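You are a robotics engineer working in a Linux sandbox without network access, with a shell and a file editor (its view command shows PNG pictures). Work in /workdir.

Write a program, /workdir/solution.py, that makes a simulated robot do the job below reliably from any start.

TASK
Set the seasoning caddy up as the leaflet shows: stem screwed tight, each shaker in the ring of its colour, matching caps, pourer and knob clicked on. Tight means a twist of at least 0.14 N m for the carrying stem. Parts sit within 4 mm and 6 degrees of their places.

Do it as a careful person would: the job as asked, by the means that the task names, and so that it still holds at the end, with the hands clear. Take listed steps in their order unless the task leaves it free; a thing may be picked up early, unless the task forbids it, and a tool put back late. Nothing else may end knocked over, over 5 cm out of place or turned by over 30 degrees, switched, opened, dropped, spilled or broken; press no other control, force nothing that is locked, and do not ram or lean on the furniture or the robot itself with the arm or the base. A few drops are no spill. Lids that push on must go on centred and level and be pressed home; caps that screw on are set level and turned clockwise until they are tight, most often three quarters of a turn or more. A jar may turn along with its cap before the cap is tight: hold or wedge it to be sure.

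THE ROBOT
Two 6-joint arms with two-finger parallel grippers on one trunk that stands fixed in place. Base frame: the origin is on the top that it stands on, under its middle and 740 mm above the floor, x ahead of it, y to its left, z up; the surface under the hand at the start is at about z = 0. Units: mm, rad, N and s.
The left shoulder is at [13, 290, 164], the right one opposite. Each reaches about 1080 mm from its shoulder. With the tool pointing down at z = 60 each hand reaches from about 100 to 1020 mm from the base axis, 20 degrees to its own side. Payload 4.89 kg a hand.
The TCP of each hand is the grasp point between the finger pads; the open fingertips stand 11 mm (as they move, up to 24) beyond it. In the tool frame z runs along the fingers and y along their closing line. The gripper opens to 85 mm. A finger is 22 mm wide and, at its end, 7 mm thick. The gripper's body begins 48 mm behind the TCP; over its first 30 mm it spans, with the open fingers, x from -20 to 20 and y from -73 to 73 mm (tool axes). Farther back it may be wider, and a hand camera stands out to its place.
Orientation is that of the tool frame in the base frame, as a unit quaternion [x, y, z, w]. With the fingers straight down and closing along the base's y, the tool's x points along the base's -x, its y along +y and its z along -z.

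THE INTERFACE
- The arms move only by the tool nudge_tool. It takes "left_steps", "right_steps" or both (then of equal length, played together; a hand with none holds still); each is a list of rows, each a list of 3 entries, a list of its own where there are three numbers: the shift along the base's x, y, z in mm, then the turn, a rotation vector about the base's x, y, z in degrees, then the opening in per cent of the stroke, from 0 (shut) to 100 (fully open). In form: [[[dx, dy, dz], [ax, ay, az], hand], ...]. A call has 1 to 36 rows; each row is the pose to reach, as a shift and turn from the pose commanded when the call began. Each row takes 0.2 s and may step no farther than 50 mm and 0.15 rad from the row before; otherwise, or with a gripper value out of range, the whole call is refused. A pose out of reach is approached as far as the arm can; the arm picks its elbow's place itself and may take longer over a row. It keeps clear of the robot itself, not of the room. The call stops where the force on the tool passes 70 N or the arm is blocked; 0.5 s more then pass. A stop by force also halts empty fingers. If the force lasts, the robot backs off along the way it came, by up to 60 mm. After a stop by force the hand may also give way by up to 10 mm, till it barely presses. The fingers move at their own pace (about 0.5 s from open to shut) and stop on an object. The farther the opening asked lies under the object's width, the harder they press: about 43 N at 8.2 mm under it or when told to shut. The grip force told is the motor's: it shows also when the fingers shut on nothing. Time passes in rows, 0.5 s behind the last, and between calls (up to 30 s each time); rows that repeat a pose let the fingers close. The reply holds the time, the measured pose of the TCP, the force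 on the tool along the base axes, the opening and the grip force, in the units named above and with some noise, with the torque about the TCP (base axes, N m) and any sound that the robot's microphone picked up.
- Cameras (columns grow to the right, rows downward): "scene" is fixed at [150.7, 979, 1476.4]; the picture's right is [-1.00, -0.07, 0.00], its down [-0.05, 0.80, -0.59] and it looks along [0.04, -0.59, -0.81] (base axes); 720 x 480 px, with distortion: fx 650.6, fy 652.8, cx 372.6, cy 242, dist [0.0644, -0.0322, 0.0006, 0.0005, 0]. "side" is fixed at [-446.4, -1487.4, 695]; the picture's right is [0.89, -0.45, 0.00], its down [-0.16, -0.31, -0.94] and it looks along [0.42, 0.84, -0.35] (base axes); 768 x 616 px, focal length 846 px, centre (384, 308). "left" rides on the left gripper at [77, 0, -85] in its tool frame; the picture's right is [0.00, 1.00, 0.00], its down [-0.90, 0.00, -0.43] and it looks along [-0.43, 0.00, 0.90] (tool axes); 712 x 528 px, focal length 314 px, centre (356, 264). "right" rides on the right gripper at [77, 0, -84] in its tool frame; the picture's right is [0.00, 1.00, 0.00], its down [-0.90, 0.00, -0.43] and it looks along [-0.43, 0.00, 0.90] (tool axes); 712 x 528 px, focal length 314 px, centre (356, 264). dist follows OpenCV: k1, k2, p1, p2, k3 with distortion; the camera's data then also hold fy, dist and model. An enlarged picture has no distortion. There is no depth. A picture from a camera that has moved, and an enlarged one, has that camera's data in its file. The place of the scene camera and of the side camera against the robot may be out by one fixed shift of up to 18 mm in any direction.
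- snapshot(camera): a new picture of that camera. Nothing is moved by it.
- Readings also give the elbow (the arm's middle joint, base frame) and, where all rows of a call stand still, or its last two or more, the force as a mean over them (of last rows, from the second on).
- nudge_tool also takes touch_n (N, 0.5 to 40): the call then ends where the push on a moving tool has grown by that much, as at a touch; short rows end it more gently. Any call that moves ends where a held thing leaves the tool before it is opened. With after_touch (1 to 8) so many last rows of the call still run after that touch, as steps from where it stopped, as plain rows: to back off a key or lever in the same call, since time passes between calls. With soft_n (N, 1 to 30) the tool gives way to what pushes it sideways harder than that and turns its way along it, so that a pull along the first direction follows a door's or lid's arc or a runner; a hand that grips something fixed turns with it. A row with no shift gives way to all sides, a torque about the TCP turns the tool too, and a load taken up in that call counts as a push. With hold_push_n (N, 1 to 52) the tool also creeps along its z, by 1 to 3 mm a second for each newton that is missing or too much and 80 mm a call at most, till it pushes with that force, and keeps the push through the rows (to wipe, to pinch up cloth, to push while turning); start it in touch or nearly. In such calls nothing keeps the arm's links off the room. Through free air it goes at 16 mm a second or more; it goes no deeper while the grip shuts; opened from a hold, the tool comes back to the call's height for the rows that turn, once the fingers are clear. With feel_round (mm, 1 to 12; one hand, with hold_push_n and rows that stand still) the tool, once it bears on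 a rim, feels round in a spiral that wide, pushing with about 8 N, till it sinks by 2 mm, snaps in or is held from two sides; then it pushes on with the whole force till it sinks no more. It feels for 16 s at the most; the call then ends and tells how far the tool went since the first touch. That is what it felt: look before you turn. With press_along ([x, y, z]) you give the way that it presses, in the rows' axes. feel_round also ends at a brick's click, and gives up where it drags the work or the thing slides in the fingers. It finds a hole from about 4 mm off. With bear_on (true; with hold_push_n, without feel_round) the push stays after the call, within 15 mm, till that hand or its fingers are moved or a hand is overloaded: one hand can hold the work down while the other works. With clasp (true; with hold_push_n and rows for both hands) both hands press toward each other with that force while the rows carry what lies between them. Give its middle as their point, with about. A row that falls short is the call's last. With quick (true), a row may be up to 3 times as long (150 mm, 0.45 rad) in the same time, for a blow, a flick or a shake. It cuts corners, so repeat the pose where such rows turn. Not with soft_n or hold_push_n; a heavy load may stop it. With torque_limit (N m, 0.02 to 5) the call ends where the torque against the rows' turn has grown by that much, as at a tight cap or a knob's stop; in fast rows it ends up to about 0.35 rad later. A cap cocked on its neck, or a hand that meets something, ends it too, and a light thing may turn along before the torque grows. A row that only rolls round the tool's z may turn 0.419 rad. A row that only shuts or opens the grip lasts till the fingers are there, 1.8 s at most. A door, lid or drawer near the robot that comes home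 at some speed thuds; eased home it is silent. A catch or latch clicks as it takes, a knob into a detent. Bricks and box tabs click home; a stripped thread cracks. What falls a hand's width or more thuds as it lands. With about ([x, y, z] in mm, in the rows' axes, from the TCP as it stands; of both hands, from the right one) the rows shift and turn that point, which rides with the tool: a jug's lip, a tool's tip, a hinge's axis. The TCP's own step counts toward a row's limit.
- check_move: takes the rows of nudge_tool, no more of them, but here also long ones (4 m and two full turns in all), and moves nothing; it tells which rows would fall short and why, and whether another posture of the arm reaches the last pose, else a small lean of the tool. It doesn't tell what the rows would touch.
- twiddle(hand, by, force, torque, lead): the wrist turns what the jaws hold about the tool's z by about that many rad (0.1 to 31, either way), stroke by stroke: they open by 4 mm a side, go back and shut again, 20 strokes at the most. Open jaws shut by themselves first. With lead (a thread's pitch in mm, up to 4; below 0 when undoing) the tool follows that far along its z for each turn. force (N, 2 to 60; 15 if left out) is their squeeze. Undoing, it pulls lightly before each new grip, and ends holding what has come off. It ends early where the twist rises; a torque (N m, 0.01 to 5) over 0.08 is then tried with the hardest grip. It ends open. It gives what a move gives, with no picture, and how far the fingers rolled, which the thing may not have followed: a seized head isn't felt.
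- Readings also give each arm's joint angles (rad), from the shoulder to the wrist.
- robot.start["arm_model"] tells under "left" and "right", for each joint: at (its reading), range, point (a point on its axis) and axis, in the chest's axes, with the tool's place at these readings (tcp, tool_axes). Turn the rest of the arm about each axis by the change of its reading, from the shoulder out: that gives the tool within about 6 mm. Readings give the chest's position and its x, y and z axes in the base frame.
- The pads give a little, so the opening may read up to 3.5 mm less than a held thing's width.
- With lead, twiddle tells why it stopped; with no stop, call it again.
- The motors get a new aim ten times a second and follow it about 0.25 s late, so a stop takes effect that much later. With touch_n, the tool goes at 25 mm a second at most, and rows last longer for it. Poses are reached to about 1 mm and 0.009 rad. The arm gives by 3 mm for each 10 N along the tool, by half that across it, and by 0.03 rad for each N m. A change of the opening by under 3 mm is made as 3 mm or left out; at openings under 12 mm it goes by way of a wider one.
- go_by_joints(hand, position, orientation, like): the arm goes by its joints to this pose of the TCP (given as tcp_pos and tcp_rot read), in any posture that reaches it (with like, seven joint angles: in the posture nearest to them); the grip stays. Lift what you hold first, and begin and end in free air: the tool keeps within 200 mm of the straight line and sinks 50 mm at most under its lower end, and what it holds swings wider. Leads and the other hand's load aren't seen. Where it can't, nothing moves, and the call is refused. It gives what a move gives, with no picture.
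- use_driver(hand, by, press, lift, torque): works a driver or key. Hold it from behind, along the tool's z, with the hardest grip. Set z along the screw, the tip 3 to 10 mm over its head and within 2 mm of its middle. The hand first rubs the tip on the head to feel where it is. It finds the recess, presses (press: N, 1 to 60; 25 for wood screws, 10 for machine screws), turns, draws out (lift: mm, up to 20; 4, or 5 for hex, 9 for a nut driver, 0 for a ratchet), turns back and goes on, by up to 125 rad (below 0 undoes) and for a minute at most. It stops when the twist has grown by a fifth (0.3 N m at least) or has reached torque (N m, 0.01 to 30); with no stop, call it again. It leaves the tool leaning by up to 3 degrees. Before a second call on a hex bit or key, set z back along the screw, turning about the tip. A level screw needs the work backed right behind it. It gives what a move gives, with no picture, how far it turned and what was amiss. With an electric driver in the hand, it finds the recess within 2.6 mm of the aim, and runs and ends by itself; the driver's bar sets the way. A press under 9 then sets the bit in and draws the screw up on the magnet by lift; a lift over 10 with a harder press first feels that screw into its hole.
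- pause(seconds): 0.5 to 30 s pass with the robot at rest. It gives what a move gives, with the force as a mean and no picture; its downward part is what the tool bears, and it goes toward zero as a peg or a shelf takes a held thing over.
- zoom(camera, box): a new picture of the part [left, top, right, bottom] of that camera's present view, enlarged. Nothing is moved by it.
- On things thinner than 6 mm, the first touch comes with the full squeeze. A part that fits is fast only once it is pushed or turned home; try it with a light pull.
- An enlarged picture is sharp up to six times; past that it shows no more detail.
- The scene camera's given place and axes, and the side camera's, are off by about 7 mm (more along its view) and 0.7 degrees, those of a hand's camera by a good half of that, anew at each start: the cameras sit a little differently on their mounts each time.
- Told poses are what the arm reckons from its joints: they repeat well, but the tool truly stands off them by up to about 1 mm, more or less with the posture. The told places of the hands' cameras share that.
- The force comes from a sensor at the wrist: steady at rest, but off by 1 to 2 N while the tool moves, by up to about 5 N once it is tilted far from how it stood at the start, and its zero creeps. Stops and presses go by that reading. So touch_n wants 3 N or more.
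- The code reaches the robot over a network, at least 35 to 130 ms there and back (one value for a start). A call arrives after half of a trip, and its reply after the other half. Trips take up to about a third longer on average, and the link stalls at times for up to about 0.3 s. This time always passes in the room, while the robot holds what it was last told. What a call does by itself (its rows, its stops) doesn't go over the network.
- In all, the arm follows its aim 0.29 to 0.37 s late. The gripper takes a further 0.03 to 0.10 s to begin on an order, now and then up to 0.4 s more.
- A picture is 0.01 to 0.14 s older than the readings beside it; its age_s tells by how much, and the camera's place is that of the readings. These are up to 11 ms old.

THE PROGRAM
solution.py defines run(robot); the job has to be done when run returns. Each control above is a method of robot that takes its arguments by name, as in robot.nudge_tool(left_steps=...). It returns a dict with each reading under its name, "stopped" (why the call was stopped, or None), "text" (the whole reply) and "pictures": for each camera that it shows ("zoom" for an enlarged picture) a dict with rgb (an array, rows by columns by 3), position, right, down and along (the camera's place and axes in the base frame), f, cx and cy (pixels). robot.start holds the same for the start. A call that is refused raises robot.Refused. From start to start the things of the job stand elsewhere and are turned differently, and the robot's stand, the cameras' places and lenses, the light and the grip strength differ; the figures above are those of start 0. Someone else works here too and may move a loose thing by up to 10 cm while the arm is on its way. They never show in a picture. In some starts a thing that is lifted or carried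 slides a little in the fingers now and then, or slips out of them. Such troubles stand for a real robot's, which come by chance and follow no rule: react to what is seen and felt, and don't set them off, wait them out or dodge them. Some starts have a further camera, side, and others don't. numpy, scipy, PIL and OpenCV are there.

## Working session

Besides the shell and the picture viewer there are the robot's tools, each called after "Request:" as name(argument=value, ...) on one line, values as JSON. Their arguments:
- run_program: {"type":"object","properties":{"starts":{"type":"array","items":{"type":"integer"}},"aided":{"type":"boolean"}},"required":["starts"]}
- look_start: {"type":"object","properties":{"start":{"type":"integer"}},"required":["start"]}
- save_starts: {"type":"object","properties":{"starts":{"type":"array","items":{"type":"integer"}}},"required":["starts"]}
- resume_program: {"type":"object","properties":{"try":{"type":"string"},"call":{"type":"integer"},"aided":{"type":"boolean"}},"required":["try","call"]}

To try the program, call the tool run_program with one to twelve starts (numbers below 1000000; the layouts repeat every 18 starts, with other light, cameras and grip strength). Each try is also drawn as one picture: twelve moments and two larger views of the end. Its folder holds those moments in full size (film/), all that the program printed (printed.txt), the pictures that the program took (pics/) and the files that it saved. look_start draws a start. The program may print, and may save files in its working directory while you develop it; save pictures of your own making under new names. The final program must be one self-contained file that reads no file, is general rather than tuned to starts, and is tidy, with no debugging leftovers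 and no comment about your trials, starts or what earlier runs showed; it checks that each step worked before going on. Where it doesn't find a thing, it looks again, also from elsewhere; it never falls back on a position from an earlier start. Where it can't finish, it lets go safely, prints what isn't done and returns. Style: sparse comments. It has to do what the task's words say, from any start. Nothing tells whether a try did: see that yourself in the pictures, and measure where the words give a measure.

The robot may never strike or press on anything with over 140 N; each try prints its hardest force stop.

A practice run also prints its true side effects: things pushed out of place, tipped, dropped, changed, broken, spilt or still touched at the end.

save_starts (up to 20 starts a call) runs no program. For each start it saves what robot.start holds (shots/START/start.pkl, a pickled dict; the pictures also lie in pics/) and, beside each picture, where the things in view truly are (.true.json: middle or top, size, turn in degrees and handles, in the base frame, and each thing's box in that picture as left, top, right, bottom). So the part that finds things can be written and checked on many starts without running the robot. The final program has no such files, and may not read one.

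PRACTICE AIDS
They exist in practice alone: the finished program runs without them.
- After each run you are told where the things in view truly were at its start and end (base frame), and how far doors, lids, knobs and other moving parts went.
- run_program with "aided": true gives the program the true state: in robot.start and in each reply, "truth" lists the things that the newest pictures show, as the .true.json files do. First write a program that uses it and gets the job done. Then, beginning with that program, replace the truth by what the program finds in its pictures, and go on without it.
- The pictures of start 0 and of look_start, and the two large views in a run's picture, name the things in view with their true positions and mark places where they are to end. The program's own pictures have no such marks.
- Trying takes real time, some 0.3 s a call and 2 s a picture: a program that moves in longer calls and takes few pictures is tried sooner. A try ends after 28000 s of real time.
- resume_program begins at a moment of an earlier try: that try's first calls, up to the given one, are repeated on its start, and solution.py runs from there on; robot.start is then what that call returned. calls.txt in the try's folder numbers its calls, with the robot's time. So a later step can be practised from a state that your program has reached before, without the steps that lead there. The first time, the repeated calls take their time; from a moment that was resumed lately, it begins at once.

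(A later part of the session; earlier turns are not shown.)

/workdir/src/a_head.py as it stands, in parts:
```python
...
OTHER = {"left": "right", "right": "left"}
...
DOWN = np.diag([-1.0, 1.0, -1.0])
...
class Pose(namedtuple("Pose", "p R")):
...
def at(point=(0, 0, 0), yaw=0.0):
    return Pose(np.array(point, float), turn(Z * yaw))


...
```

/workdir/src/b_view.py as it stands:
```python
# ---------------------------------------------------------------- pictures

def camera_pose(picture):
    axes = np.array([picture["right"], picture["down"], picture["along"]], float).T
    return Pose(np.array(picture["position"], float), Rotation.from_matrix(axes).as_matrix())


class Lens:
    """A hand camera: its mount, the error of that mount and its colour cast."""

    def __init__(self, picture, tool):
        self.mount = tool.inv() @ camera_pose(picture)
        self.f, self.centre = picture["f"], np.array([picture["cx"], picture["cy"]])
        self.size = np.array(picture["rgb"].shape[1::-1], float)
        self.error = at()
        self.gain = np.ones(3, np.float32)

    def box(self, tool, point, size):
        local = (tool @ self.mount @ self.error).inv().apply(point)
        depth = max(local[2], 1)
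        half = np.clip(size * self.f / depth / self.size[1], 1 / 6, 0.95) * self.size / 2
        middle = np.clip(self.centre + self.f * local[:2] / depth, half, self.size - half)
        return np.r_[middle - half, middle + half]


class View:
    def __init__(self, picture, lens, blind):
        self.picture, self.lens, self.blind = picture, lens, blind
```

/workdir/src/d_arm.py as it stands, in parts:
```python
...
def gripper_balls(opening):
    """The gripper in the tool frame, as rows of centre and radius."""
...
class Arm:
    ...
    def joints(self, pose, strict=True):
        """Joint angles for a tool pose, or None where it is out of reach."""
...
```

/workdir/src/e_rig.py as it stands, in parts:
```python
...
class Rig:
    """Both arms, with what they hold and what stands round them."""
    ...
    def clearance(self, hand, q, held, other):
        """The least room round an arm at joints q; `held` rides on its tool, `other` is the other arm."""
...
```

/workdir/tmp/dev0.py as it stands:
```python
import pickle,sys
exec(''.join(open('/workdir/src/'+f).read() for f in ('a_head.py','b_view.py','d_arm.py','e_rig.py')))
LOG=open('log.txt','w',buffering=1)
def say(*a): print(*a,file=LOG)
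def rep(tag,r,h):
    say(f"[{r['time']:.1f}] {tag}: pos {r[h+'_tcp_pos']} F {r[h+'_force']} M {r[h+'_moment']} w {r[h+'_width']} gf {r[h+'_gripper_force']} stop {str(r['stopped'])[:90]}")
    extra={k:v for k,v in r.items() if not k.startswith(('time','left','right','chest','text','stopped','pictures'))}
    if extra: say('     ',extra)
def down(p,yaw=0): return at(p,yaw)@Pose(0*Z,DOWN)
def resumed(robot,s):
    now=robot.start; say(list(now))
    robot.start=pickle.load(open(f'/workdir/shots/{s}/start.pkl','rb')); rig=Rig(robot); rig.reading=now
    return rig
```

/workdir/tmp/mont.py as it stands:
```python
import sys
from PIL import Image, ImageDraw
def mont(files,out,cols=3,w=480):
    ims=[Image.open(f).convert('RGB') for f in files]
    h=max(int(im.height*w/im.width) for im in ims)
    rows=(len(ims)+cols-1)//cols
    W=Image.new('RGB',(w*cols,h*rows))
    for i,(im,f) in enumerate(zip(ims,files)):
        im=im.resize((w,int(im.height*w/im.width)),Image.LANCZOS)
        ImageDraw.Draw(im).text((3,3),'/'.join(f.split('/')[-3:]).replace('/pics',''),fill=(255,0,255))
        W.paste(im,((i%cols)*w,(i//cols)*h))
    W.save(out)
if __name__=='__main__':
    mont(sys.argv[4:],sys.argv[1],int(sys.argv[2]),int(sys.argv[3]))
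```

Request:
resume_program(try="008_start0", call=45)

```text
start 0: the program ran to its end; ended at 329 s after 68 calls; force stops 0; side effects: none; picture: runs/009_start0/film.png
truly, at the start (base frame, mm): caddy block middle [339.0, -89.0, 22.0], turned -33.0 degrees; paprika shaker middle [315.0, 160.0, 45.0], turned -96.0 degrees; pepper shaker middle [410.0, 146.0, 45.0], turned -123.0 degrees; garlic shaker middle [325.0, 266.0, 45.0], turned 120.0 degrees; salt shaker middle [104.0, 137.0, 37.0], turned -82.0 degrees; oil cruet middle [250.0, 357.0, 63.0], turned 169.0 degrees; measuring scoop middle [186.0, 286.0, 21.0], turned 177.0 degrees; red cap middle [263.0, -396.0, 16.0], turned -54.0 degrees; black cap middle [482.0, -316.0, 14.0], turned -138.0 degrees; yellow cap middle [174.0, -367.0, 8.0], turned 173.0 degrees; blue cap middle [347.0, -408.0, 16.0], turned 76.0 degrees; oil pourer middle [305.0, -495.0, 19.0], turned 93.0 degrees; carrying stem middle [423.0, -320.0, 70.0], turned -90.0 degrees; wooden knob middle [332.0, -308.0, 25.0], turned -25.0 degrees; caddy leaflet middle [628.0, -83.0, 133.0], turned -89.0 degrees; shaker board middle [323.0, 240.0, 4.0], turned -96.0 degrees
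truly, at the end (base frame, mm): caddy block middle [339.0, -89.0, 22.0], turned -33.0 degrees; paprika shaker middle [359.0, 51.0, 22.0], turned -111.0 degrees; pepper shaker middle [410.0, 146.0, 45.0], turned -123.0 degrees; garlic shaker middle [227.0, -51.0, 49.0], turned -174.0 degrees; salt shaker middle [104.0, 137.0, 37.0], turned -82.0 degrees; oil cruet middle [250.0, 357.0, 63.0], turned 169.0 degrees; measuring scoop middle [186.0, 286.0, 21.0], turned 177.0 degrees; red cap middle [263.0, -396.0, 16.0], turned -54.0 degrees; black cap middle [482.0, -316.0, 14.0], turned -138.0 degrees; yellow cap middle [174.0, -367.0, 8.0], turned 173.0 degrees; blue cap middle [226.0, -51.0, 84.0], turned 133.0 degrees; oil pourer middle [306.0, -493.0, 18.0], turned 75.0 degrees; carrying stem middle [360.0, -79.0, 94.0], turned -90.0 degrees; wooden knob middle [360.0, -79.0, 161.0], turned -25.0 degrees; shaker board middle [323.0, 240.0, 4.0], turned -96.0 degrees; teal t-shirt middle [613.0, 408.0, 11.0], its own corners (two of the hem, then the upper outer ends) [[567.0, 565.0, 9.0], [659.0, 566.0, 10.0], [713.0, 463.0, 10.0], [512.0, 463.0, 10.0]], the middle of its top edge [612.0, 591.0, 2.0], 28% lying open
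```

```bash
cd /workdir; cat runs/009_start0/log.txt | cut -c1-300|tail -n +2;  python tmp/mont.py tmp/a.png 4 400 runs/009_start0/pics/*zoom*.png
```

```text
[185.9] down: pos [299.6, 97.8, 63.6] F [0.4, 0.2, 0.8] M [-0.02, 0.06, 0.03] w 74.9 gf 0.0 stop None
[187.3] grip: pos [299.6, 97.9, 63.5] F [0.4, 0.0, 0.8] M [0.0, 0.05, 0.03] w 34.7 gf 0.0 stop None
[189.3] lift: pos [298.5, 98.0, 260.5] F [0.2, -0.3, -0.3] M [0.02, 0.03, 0.0] w 34.7 gf 0.0 stop None
[193.9] over: pos [265.3, 8.2, 100.1] F [0.4, -0.1, 0.4] M [0.02, 0.06, -0.01] w 34.7 gf 0.0 stop None
[198.1] touch: pos [266.0, 7.4, 70.9] F [0.1, 0.0, 0.8] M [-0.01, 0.02, 0.01] w 34.7 gf 0.1 stop None
[206.9] push 10: pos [265.0, 4.6, 47.8] F [-1.2, 0.9, 2.0] M [0.01, 0.02, 0.03] w 34.7 gf 0.1 stop stopped in row 8 (left hand): it sank and bears again, or is held from two sides; the comm
      {'the left tool went since the first touch': [-1.7, -2.5, -5.6]}
[208.4] open: pos [265.5, 4.1, 49.3] F [0.2, 0.1, 4.6] M [-0.03, 0.08, 0.02] w 58.4 gf 0.1 stop None
[215.1] down: pos [324.8, 265.9, 72.7] F [0.1, 0.2, 1.2] M [-0.03, 0.02, 0.02] w 73.9 gf 0.0 stop None
[217.2] grip: pos [324.6, 265.9, 73.0] F [-0.8, 0.2, 3.9] M [0.0, 0.02, 0.01] w 43.5 gf 42.4 stop None
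[219.4] lift: pos [325.5, 265.5, 259.7] F [0.3, -0.1, -0.8] M [0.01, 0.09, -0.02] w 43.5 gf 42.1 stop None
[224.0] over: pos [227.2, -45.3, 99.4] F [0.5, 0.0, 0.3] M [-0.02, 0.08, 0.0] w 43.5 gf 41.8 stop None
[226.0] touch: pos [226.9, -46.6, 93.8] F [-0.2, -0.6, 0.3] M [-0.15, 0.11, -0.01] w 43.5 gf 42.6 stop stopped in row 6 (left hand): the force on the tool changed by as much as was asked; the c
[229.8] push 10: pos [226.3, -48.2, 77.2] F [0.2, 0.9, 1.4] M [-0.02, 0.02, 0.02] w 43.5 gf 42.2 stop stopped in row 8 (left hand): it sank and bears again, or is held from two sides; the comm
      {'the left tool went since the first touch': [-0.4, -0.8, -15.4]}
[231.3] open: pos [226.3, -48.4, 77.2] F [0.2, 0.4, 1.1] M [-0.04, 0.03, 0.01] w 58.4 gf 0.1 stop None
[238.0] down: pos [249.5, 356.6, 133.0] F [0.1, 0.3, 1.2] M [-0.03, 0.01, 0.02] w 80.3 gf 0.1 stop None
[239.6] grip: pos [249.5, 356.6, 132.8] F [0.0, -0.1, 1.1] M [0.03, 0.0, 0.02] w 41.3 gf 0.0 stop None
[241.2] lift: pos [249.8, 357.3, 259.6] F [0.0, -0.1, 0.3] M [0.01, -0.02, -0.03] w 41.3 gf 0.0 stop None
[247.0] over: pos [438.0, -116.8, 111.4] F [0.1, -0.2, 1.0] M [0.05, 0.02, 0.01] w 41.3 gf 0.0 stop None
[250.0] touch: pos [436.9, -116.9, 95.5] F [0.4, 0.2, 1.3] M [-0.01, 0.08, 0.0] w 41.3 gf 0.1 stop stopped in row 11 (left hand): the force on the tool changed by as much as was asked; the 
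[252.4] push 10: pos [436.7, -116.3, 94.8] F [-3.3, 1.4, 8.9] M [0.23, 0.34, 0.06] w 41.3 gf 0.1 stop None
[254.3] open: pos [436.7, -116.2, 94.6] F [0.2, -0.1, 1.1] M [0.04, 0.04, 0.01] w 64.3 gf 0.0 stop None
[263.1] down: pos [262.7, -395.8, 100.5] F [-0.5, -0.4, 0.0] M [0.07, -0.08, 0.02] w 74.9 gf 0.1 stop None
[264.5] grip: pos [262.6, -395.9, 100.4] F [-0.3, -0.4, 0.1] M [0.07, -0.06, 0.01] w 34.7 gf 0.0 stop None
[266.3] lift: pos [262.5, -395.8, 260.1] F [-0.3, -0.1, -0.6] M [0.0, -0.06, -0.03] w 34.7 gf 0.1 stop None
[271.5] over: pos [264.1, 6.9, 115.2] F [-0.4, -0.8, -0.4] M [0.11, -0.06, -0.03] w 34.7 gf 0.0 stop None
[277.0] touch: pos [263.1, 7.4, 93.7] F [-0.8, -0.1, -0.1] M [0.0, -0.09, 0.0] w 34.7 gf 0.1 stop None
[279.4] push 10: pos [263.6, 7.8, 65.9] F [-0.3, -0.2, -0.1] M [0.05, -0.05, 0.0] w 34.7 gf 0.0 stop None
[281.8] push 16: pos [263.5, 8.1, 47.5] F [-2.3, -2.9, 15.4] M [-0.1, 0.06, 0.02] w 35.2 gf 0.3 stop None
[284.2] push 22: pos [263.6, 8.1, 47.4] F [-3.4, -3.9, 20.8] M [-0.17, 0.07, 0.01] w 35.5 gf 1.9 stop None
[286.6] open: pos [264.0, 8.0, 49.3] F [-0.7, -0.4, 3.8] M [-0.02, -0.04, -0.03] w 58.9 gf 0.0 stop None
[294.1] down: pos [346.6, -407.2, 33.3] F [-0.6, 0.0, 0.0] M [-0.01, -0.09, 0.0] w 74.4 gf 0.2 stop None
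[296.4] grip: pos [346.6, -407.2, 33.4] F [-0.1, 0.4, -0.1] M [-0.06, -0.05, 0.0] w 44.0 gf 42.7 stop None
[298.6] lift: pos [347.7, -408.1, 259.7] F [-0.1, 0.0, -0.4] M [-0.02, -0.03, -0.03] w 44.0 gf 43.0 stop None
[303.6] over: pos [226.4, -46.3, 114.7] F [-0.9, -0.5, -0.2] M [0.08, -0.13, 0.0] w 44.0 gf 42.3 stop None
[306.0] touch: pos [226.4, -46.6, 109.7] F [-0.8, -0.6, 0.2] M [0.06, -0.12, -0.01] w 44.0 gf 42.0 stop stopped in row 8 (right hand): the force on the tool changed by as much as was asked; the 
[324.6] push 20: pos [227.1, -50.9, 101.7] F [-1.0, -0.2, 8.5] M [0.08, 0.01, -0.01] w 44.0 gf 41.9 stop None
      {'the right tool went since the first touch': [0.4, -4.6, -0.5]}
[326.9] open: pos [227.3, -50.6, 102.7] F [0.2, 0.0, -0.7] M [0.01, 0.02, 0.0] w 57.9 gf 0.0 stop None
```

View /workdir/tmp/a.png

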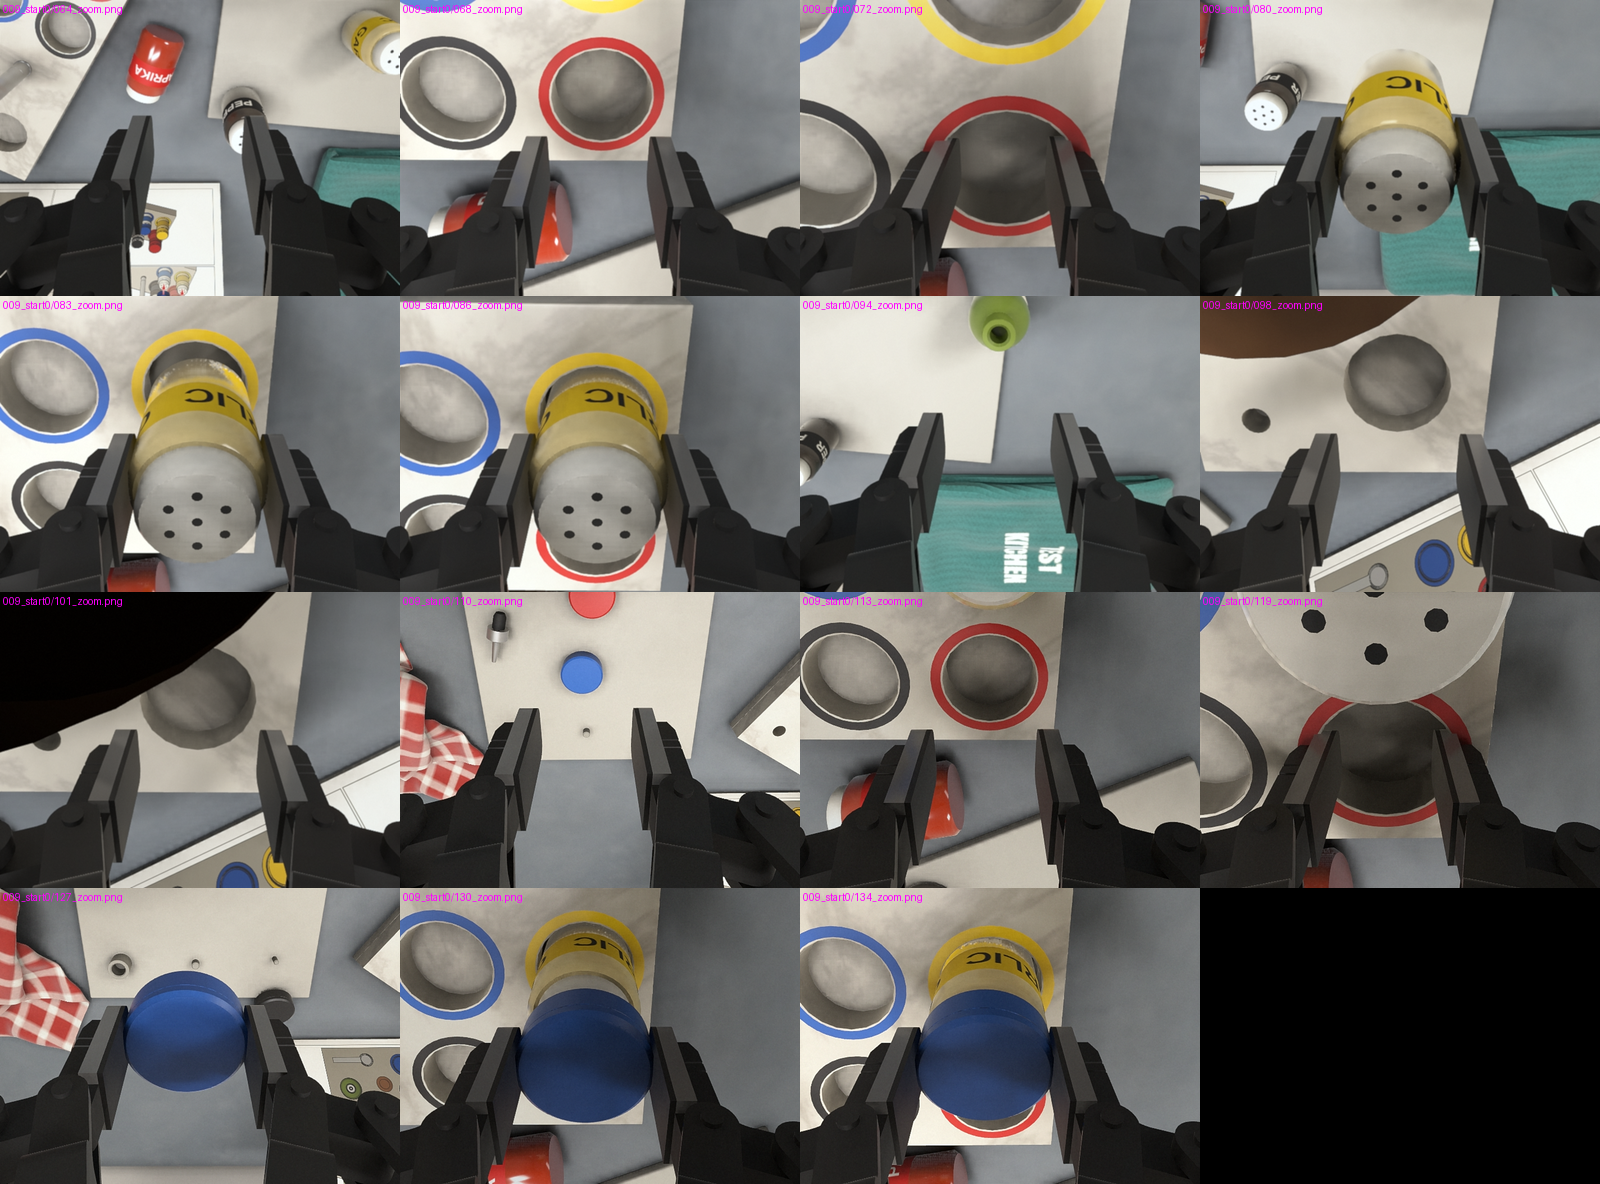

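```bash
cd /workdir; cat > tmp/c1.py <<'E'
import pickle
exec(''.join(open('/workdir/src/'+f).read() for f in ('a_head.py','b_view.py','d_arm.py','e_rig.py')))
class R: start=pickle.load(open('/workdir/shots/0/start.pkl','rb'))
rig=Rig(R)
def down(p,yaw=0): return at(p,yaw)@Pose(0*Z,DOWN)
for h,p,zs,w in (('left',(250,357),(200,160,133,110,83),80),('right',(263,-396),(160,130,100,70,33),74)):
    for z in zs:
        q=rig.arms[h].joints(down((*p,z)))
        print(h,z,np.round(q,2),round(rig.clearance(h,q,gripper_balls(w),rig.arms[OTHER[h]].column),1))
E
python tmp/c1.py; grep -n "" runs/009_start0/printed.txt | head; ls runs/009_start0; head -c 600 runs/009_start0/calls.txt
```

```text
left 200 [-0.41 -0.94  2.44  1.5   1.57 -0.41] 56.2
left 160 [-0.41 -0.94  2.54  1.6   1.57 -0.41] 30.4
left 133 [-0.41 -0.93  2.61  1.68  1.57 -0.41] 10.6
left 110 [-0.41 -0.91  2.67  1.75  1.57 -0.41] -3.1
left 83 [-0.41 -0.88  2.73  1.85  1.57 -0.41] -13.5
right 160 [-0.6  -0.92  2.54  1.62  1.57 -0.6 ] 13.0
right 130 [-0.6  -0.9   2.61  1.71  1.57 -0.6 ] 13.3
right 100 [-0.6  -0.87  2.69  1.81  1.57 -0.6 ] 3.2
right 70 [-0.6  -0.82  2.76  1.94  1.57 -0.6 ] -3.5
calls.txt
film
film.png
log.txt
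pics
printed.txt
solution.py
1 1.8 s nudge_tool
2 3.2 s nudge_tool
3 5.3 s nudge_tool
4 6.9 s nudge_tool
5 9.2 s nudge_tool
6 9.3 s zoom
7 10.7 s nudge_tool
8 10.8 s zoom
9 13.1 s nudge_tool
10 14.3 s nudge_tool
11 14.4 s zoom
12 16.1 s nudge_tool
13 16.2 s zoom
14 68.1 s twiddle
15 68.2 s zoom
16 111.2 s twiddle
17 111.3 s zoom
18 136.8 s twiddle
19 136.9 s zoom
20 138.3 s nudge_tool
21 139.8 s nudge_tool
22 141.0 s nudge_tool
23 143.3 s nudge_tool
24 144.9 s nudge_tool
25 147.2 s nudge_tool
26 149.2 s nudge_tool
27 149.3 s zoom
28 151.7 s nudge_tool
29 153.1 s nudge_tool
30 153.2 s zoom
31 155.1 s nudge_tool
32 157.4 s Traceback (most recent call last):
  File "/workdir/tmp/c1.py", line 9, in <module>
    print(h,z,np.round(q,2),round(rig.clearance(h,q,gripper_balls(w),rig.arms[OTHER[h]].column),1))
              ~~~~~~~~^^^^^
    return _wrapfunc(a, 'round', decimals=decimals, out=out)
    return _wrapit(obj, method, *args, **kwds)
    result = getattr(arr, method)(*args, **kwds)
TypeError: unsupported operand type(s) for *: 'NoneType' and 'float'
```

```bash
cd /workdir
python - <<'E'
import pickle,numpy as np
from PIL import Image
ims=[]
for s in (5,17):
    S=pickle.load(open(f'runs/004_start{s}/shots.pkl','rb'))
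    ims+=[z['rgb'] for z in S if z['tag']=='measuring scoop']
print(len(ims))
while len(ims)%3: ims.append(ims[0]*0)
im=Image.fromarray(np.vstack([np.hstack(ims[i:i+3]) for i in range(0,len(ims),3)])); im=im.resize((1602,int(im.height*1602/im.width))); im.save('tmp/a.png')
S=pickle.load(open('runs/006_start20/shots.pkl','rb'))['views']
ims=[v['picture']['rgb'] for v in S]
im=Image.fromarray(np.vstack([np.hstack(ims[i:i+4]) for i in range(0,16,4)])); im=im.resize((1600,int(im.height*1600/im.width)),Image.LANCZOS); im.save('tmp/b.png')
E
```

```text
6
```

View /workdir/tmp/a.png

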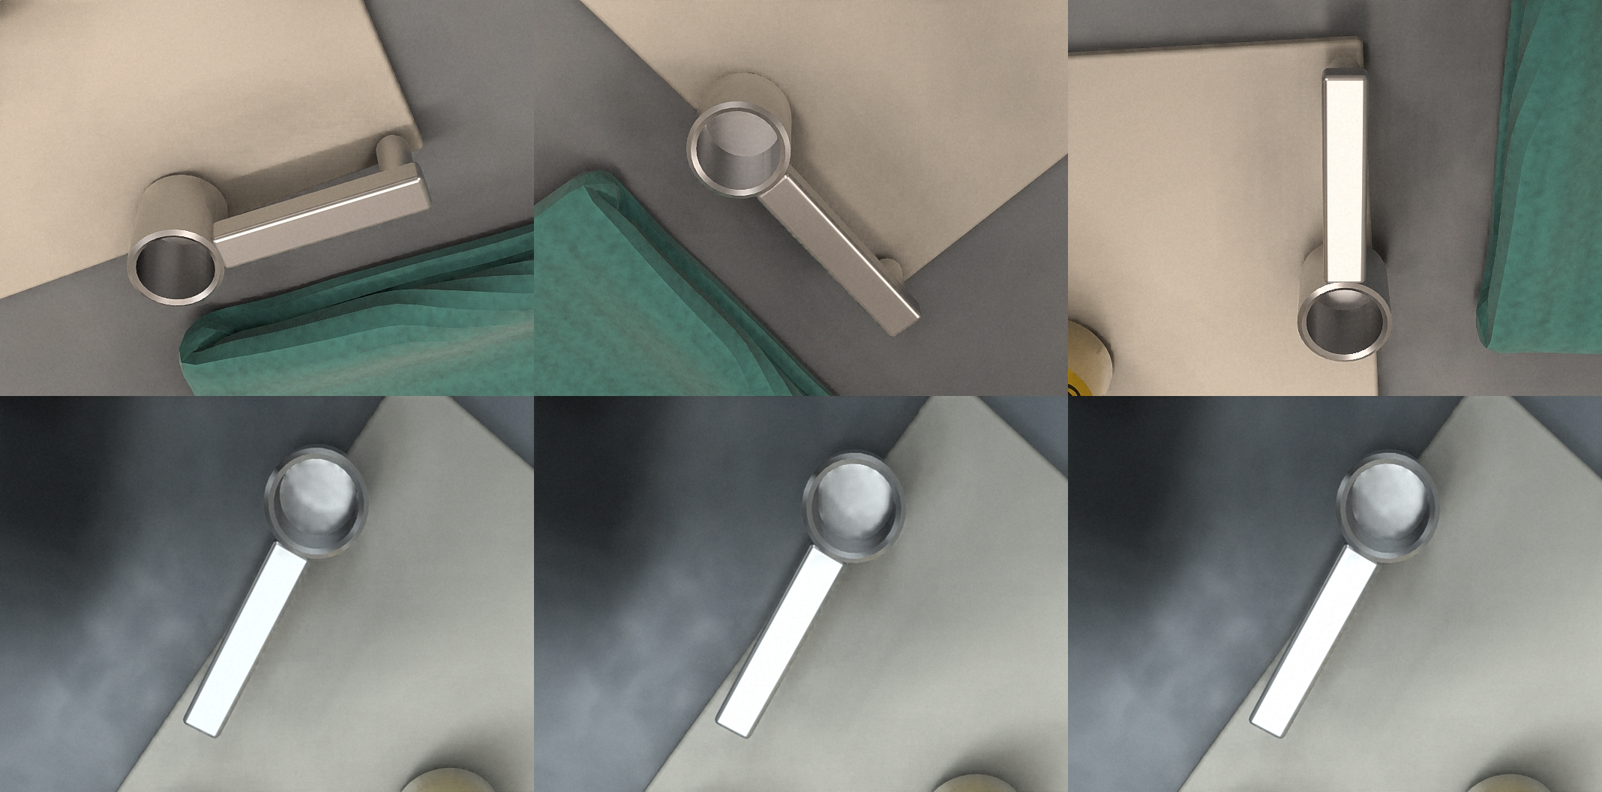

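View /workdir/tmp/b.png

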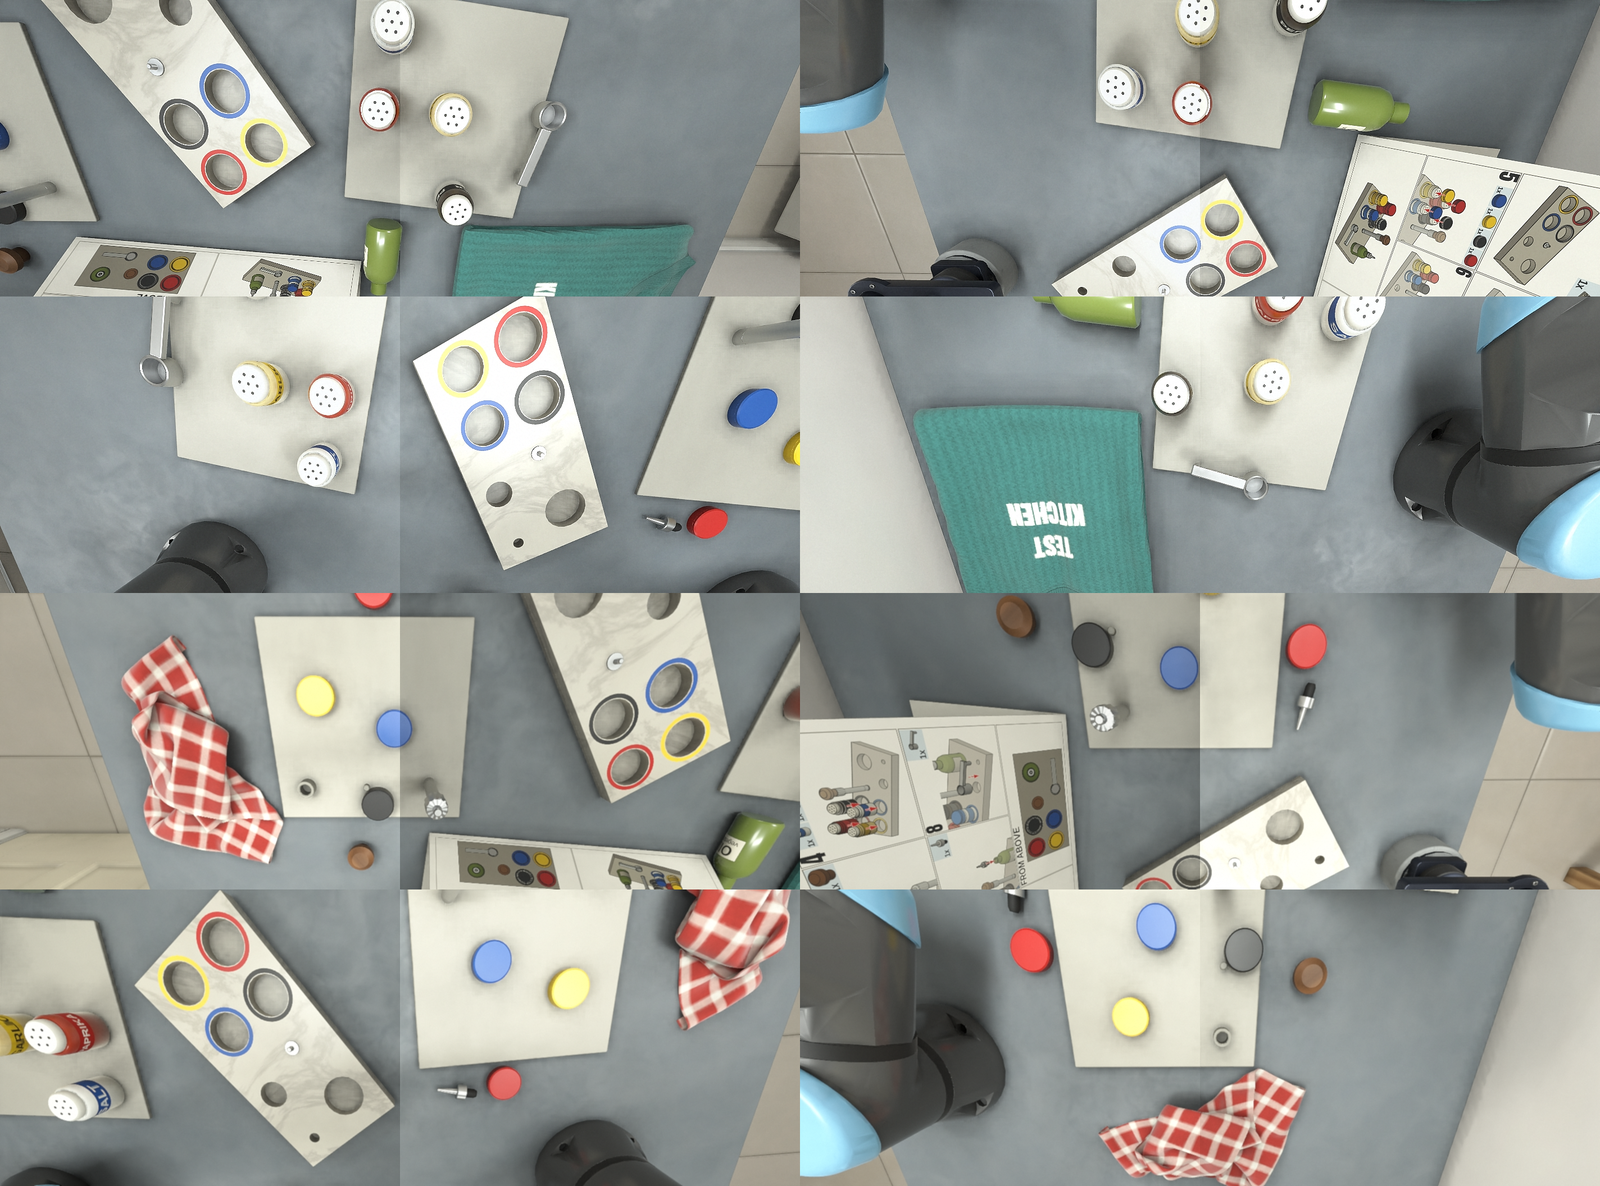

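```bash
cd /workdir; cp runs/006_start18/solution.py solution.py; cat solution.py | head -3
```

```text
import pickle
exec(''.join(open('/workdir/src/'+f).read() for f in ('a_head.py','b_view.py','d_arm.py','e_rig.py')))
def run(robot):
```

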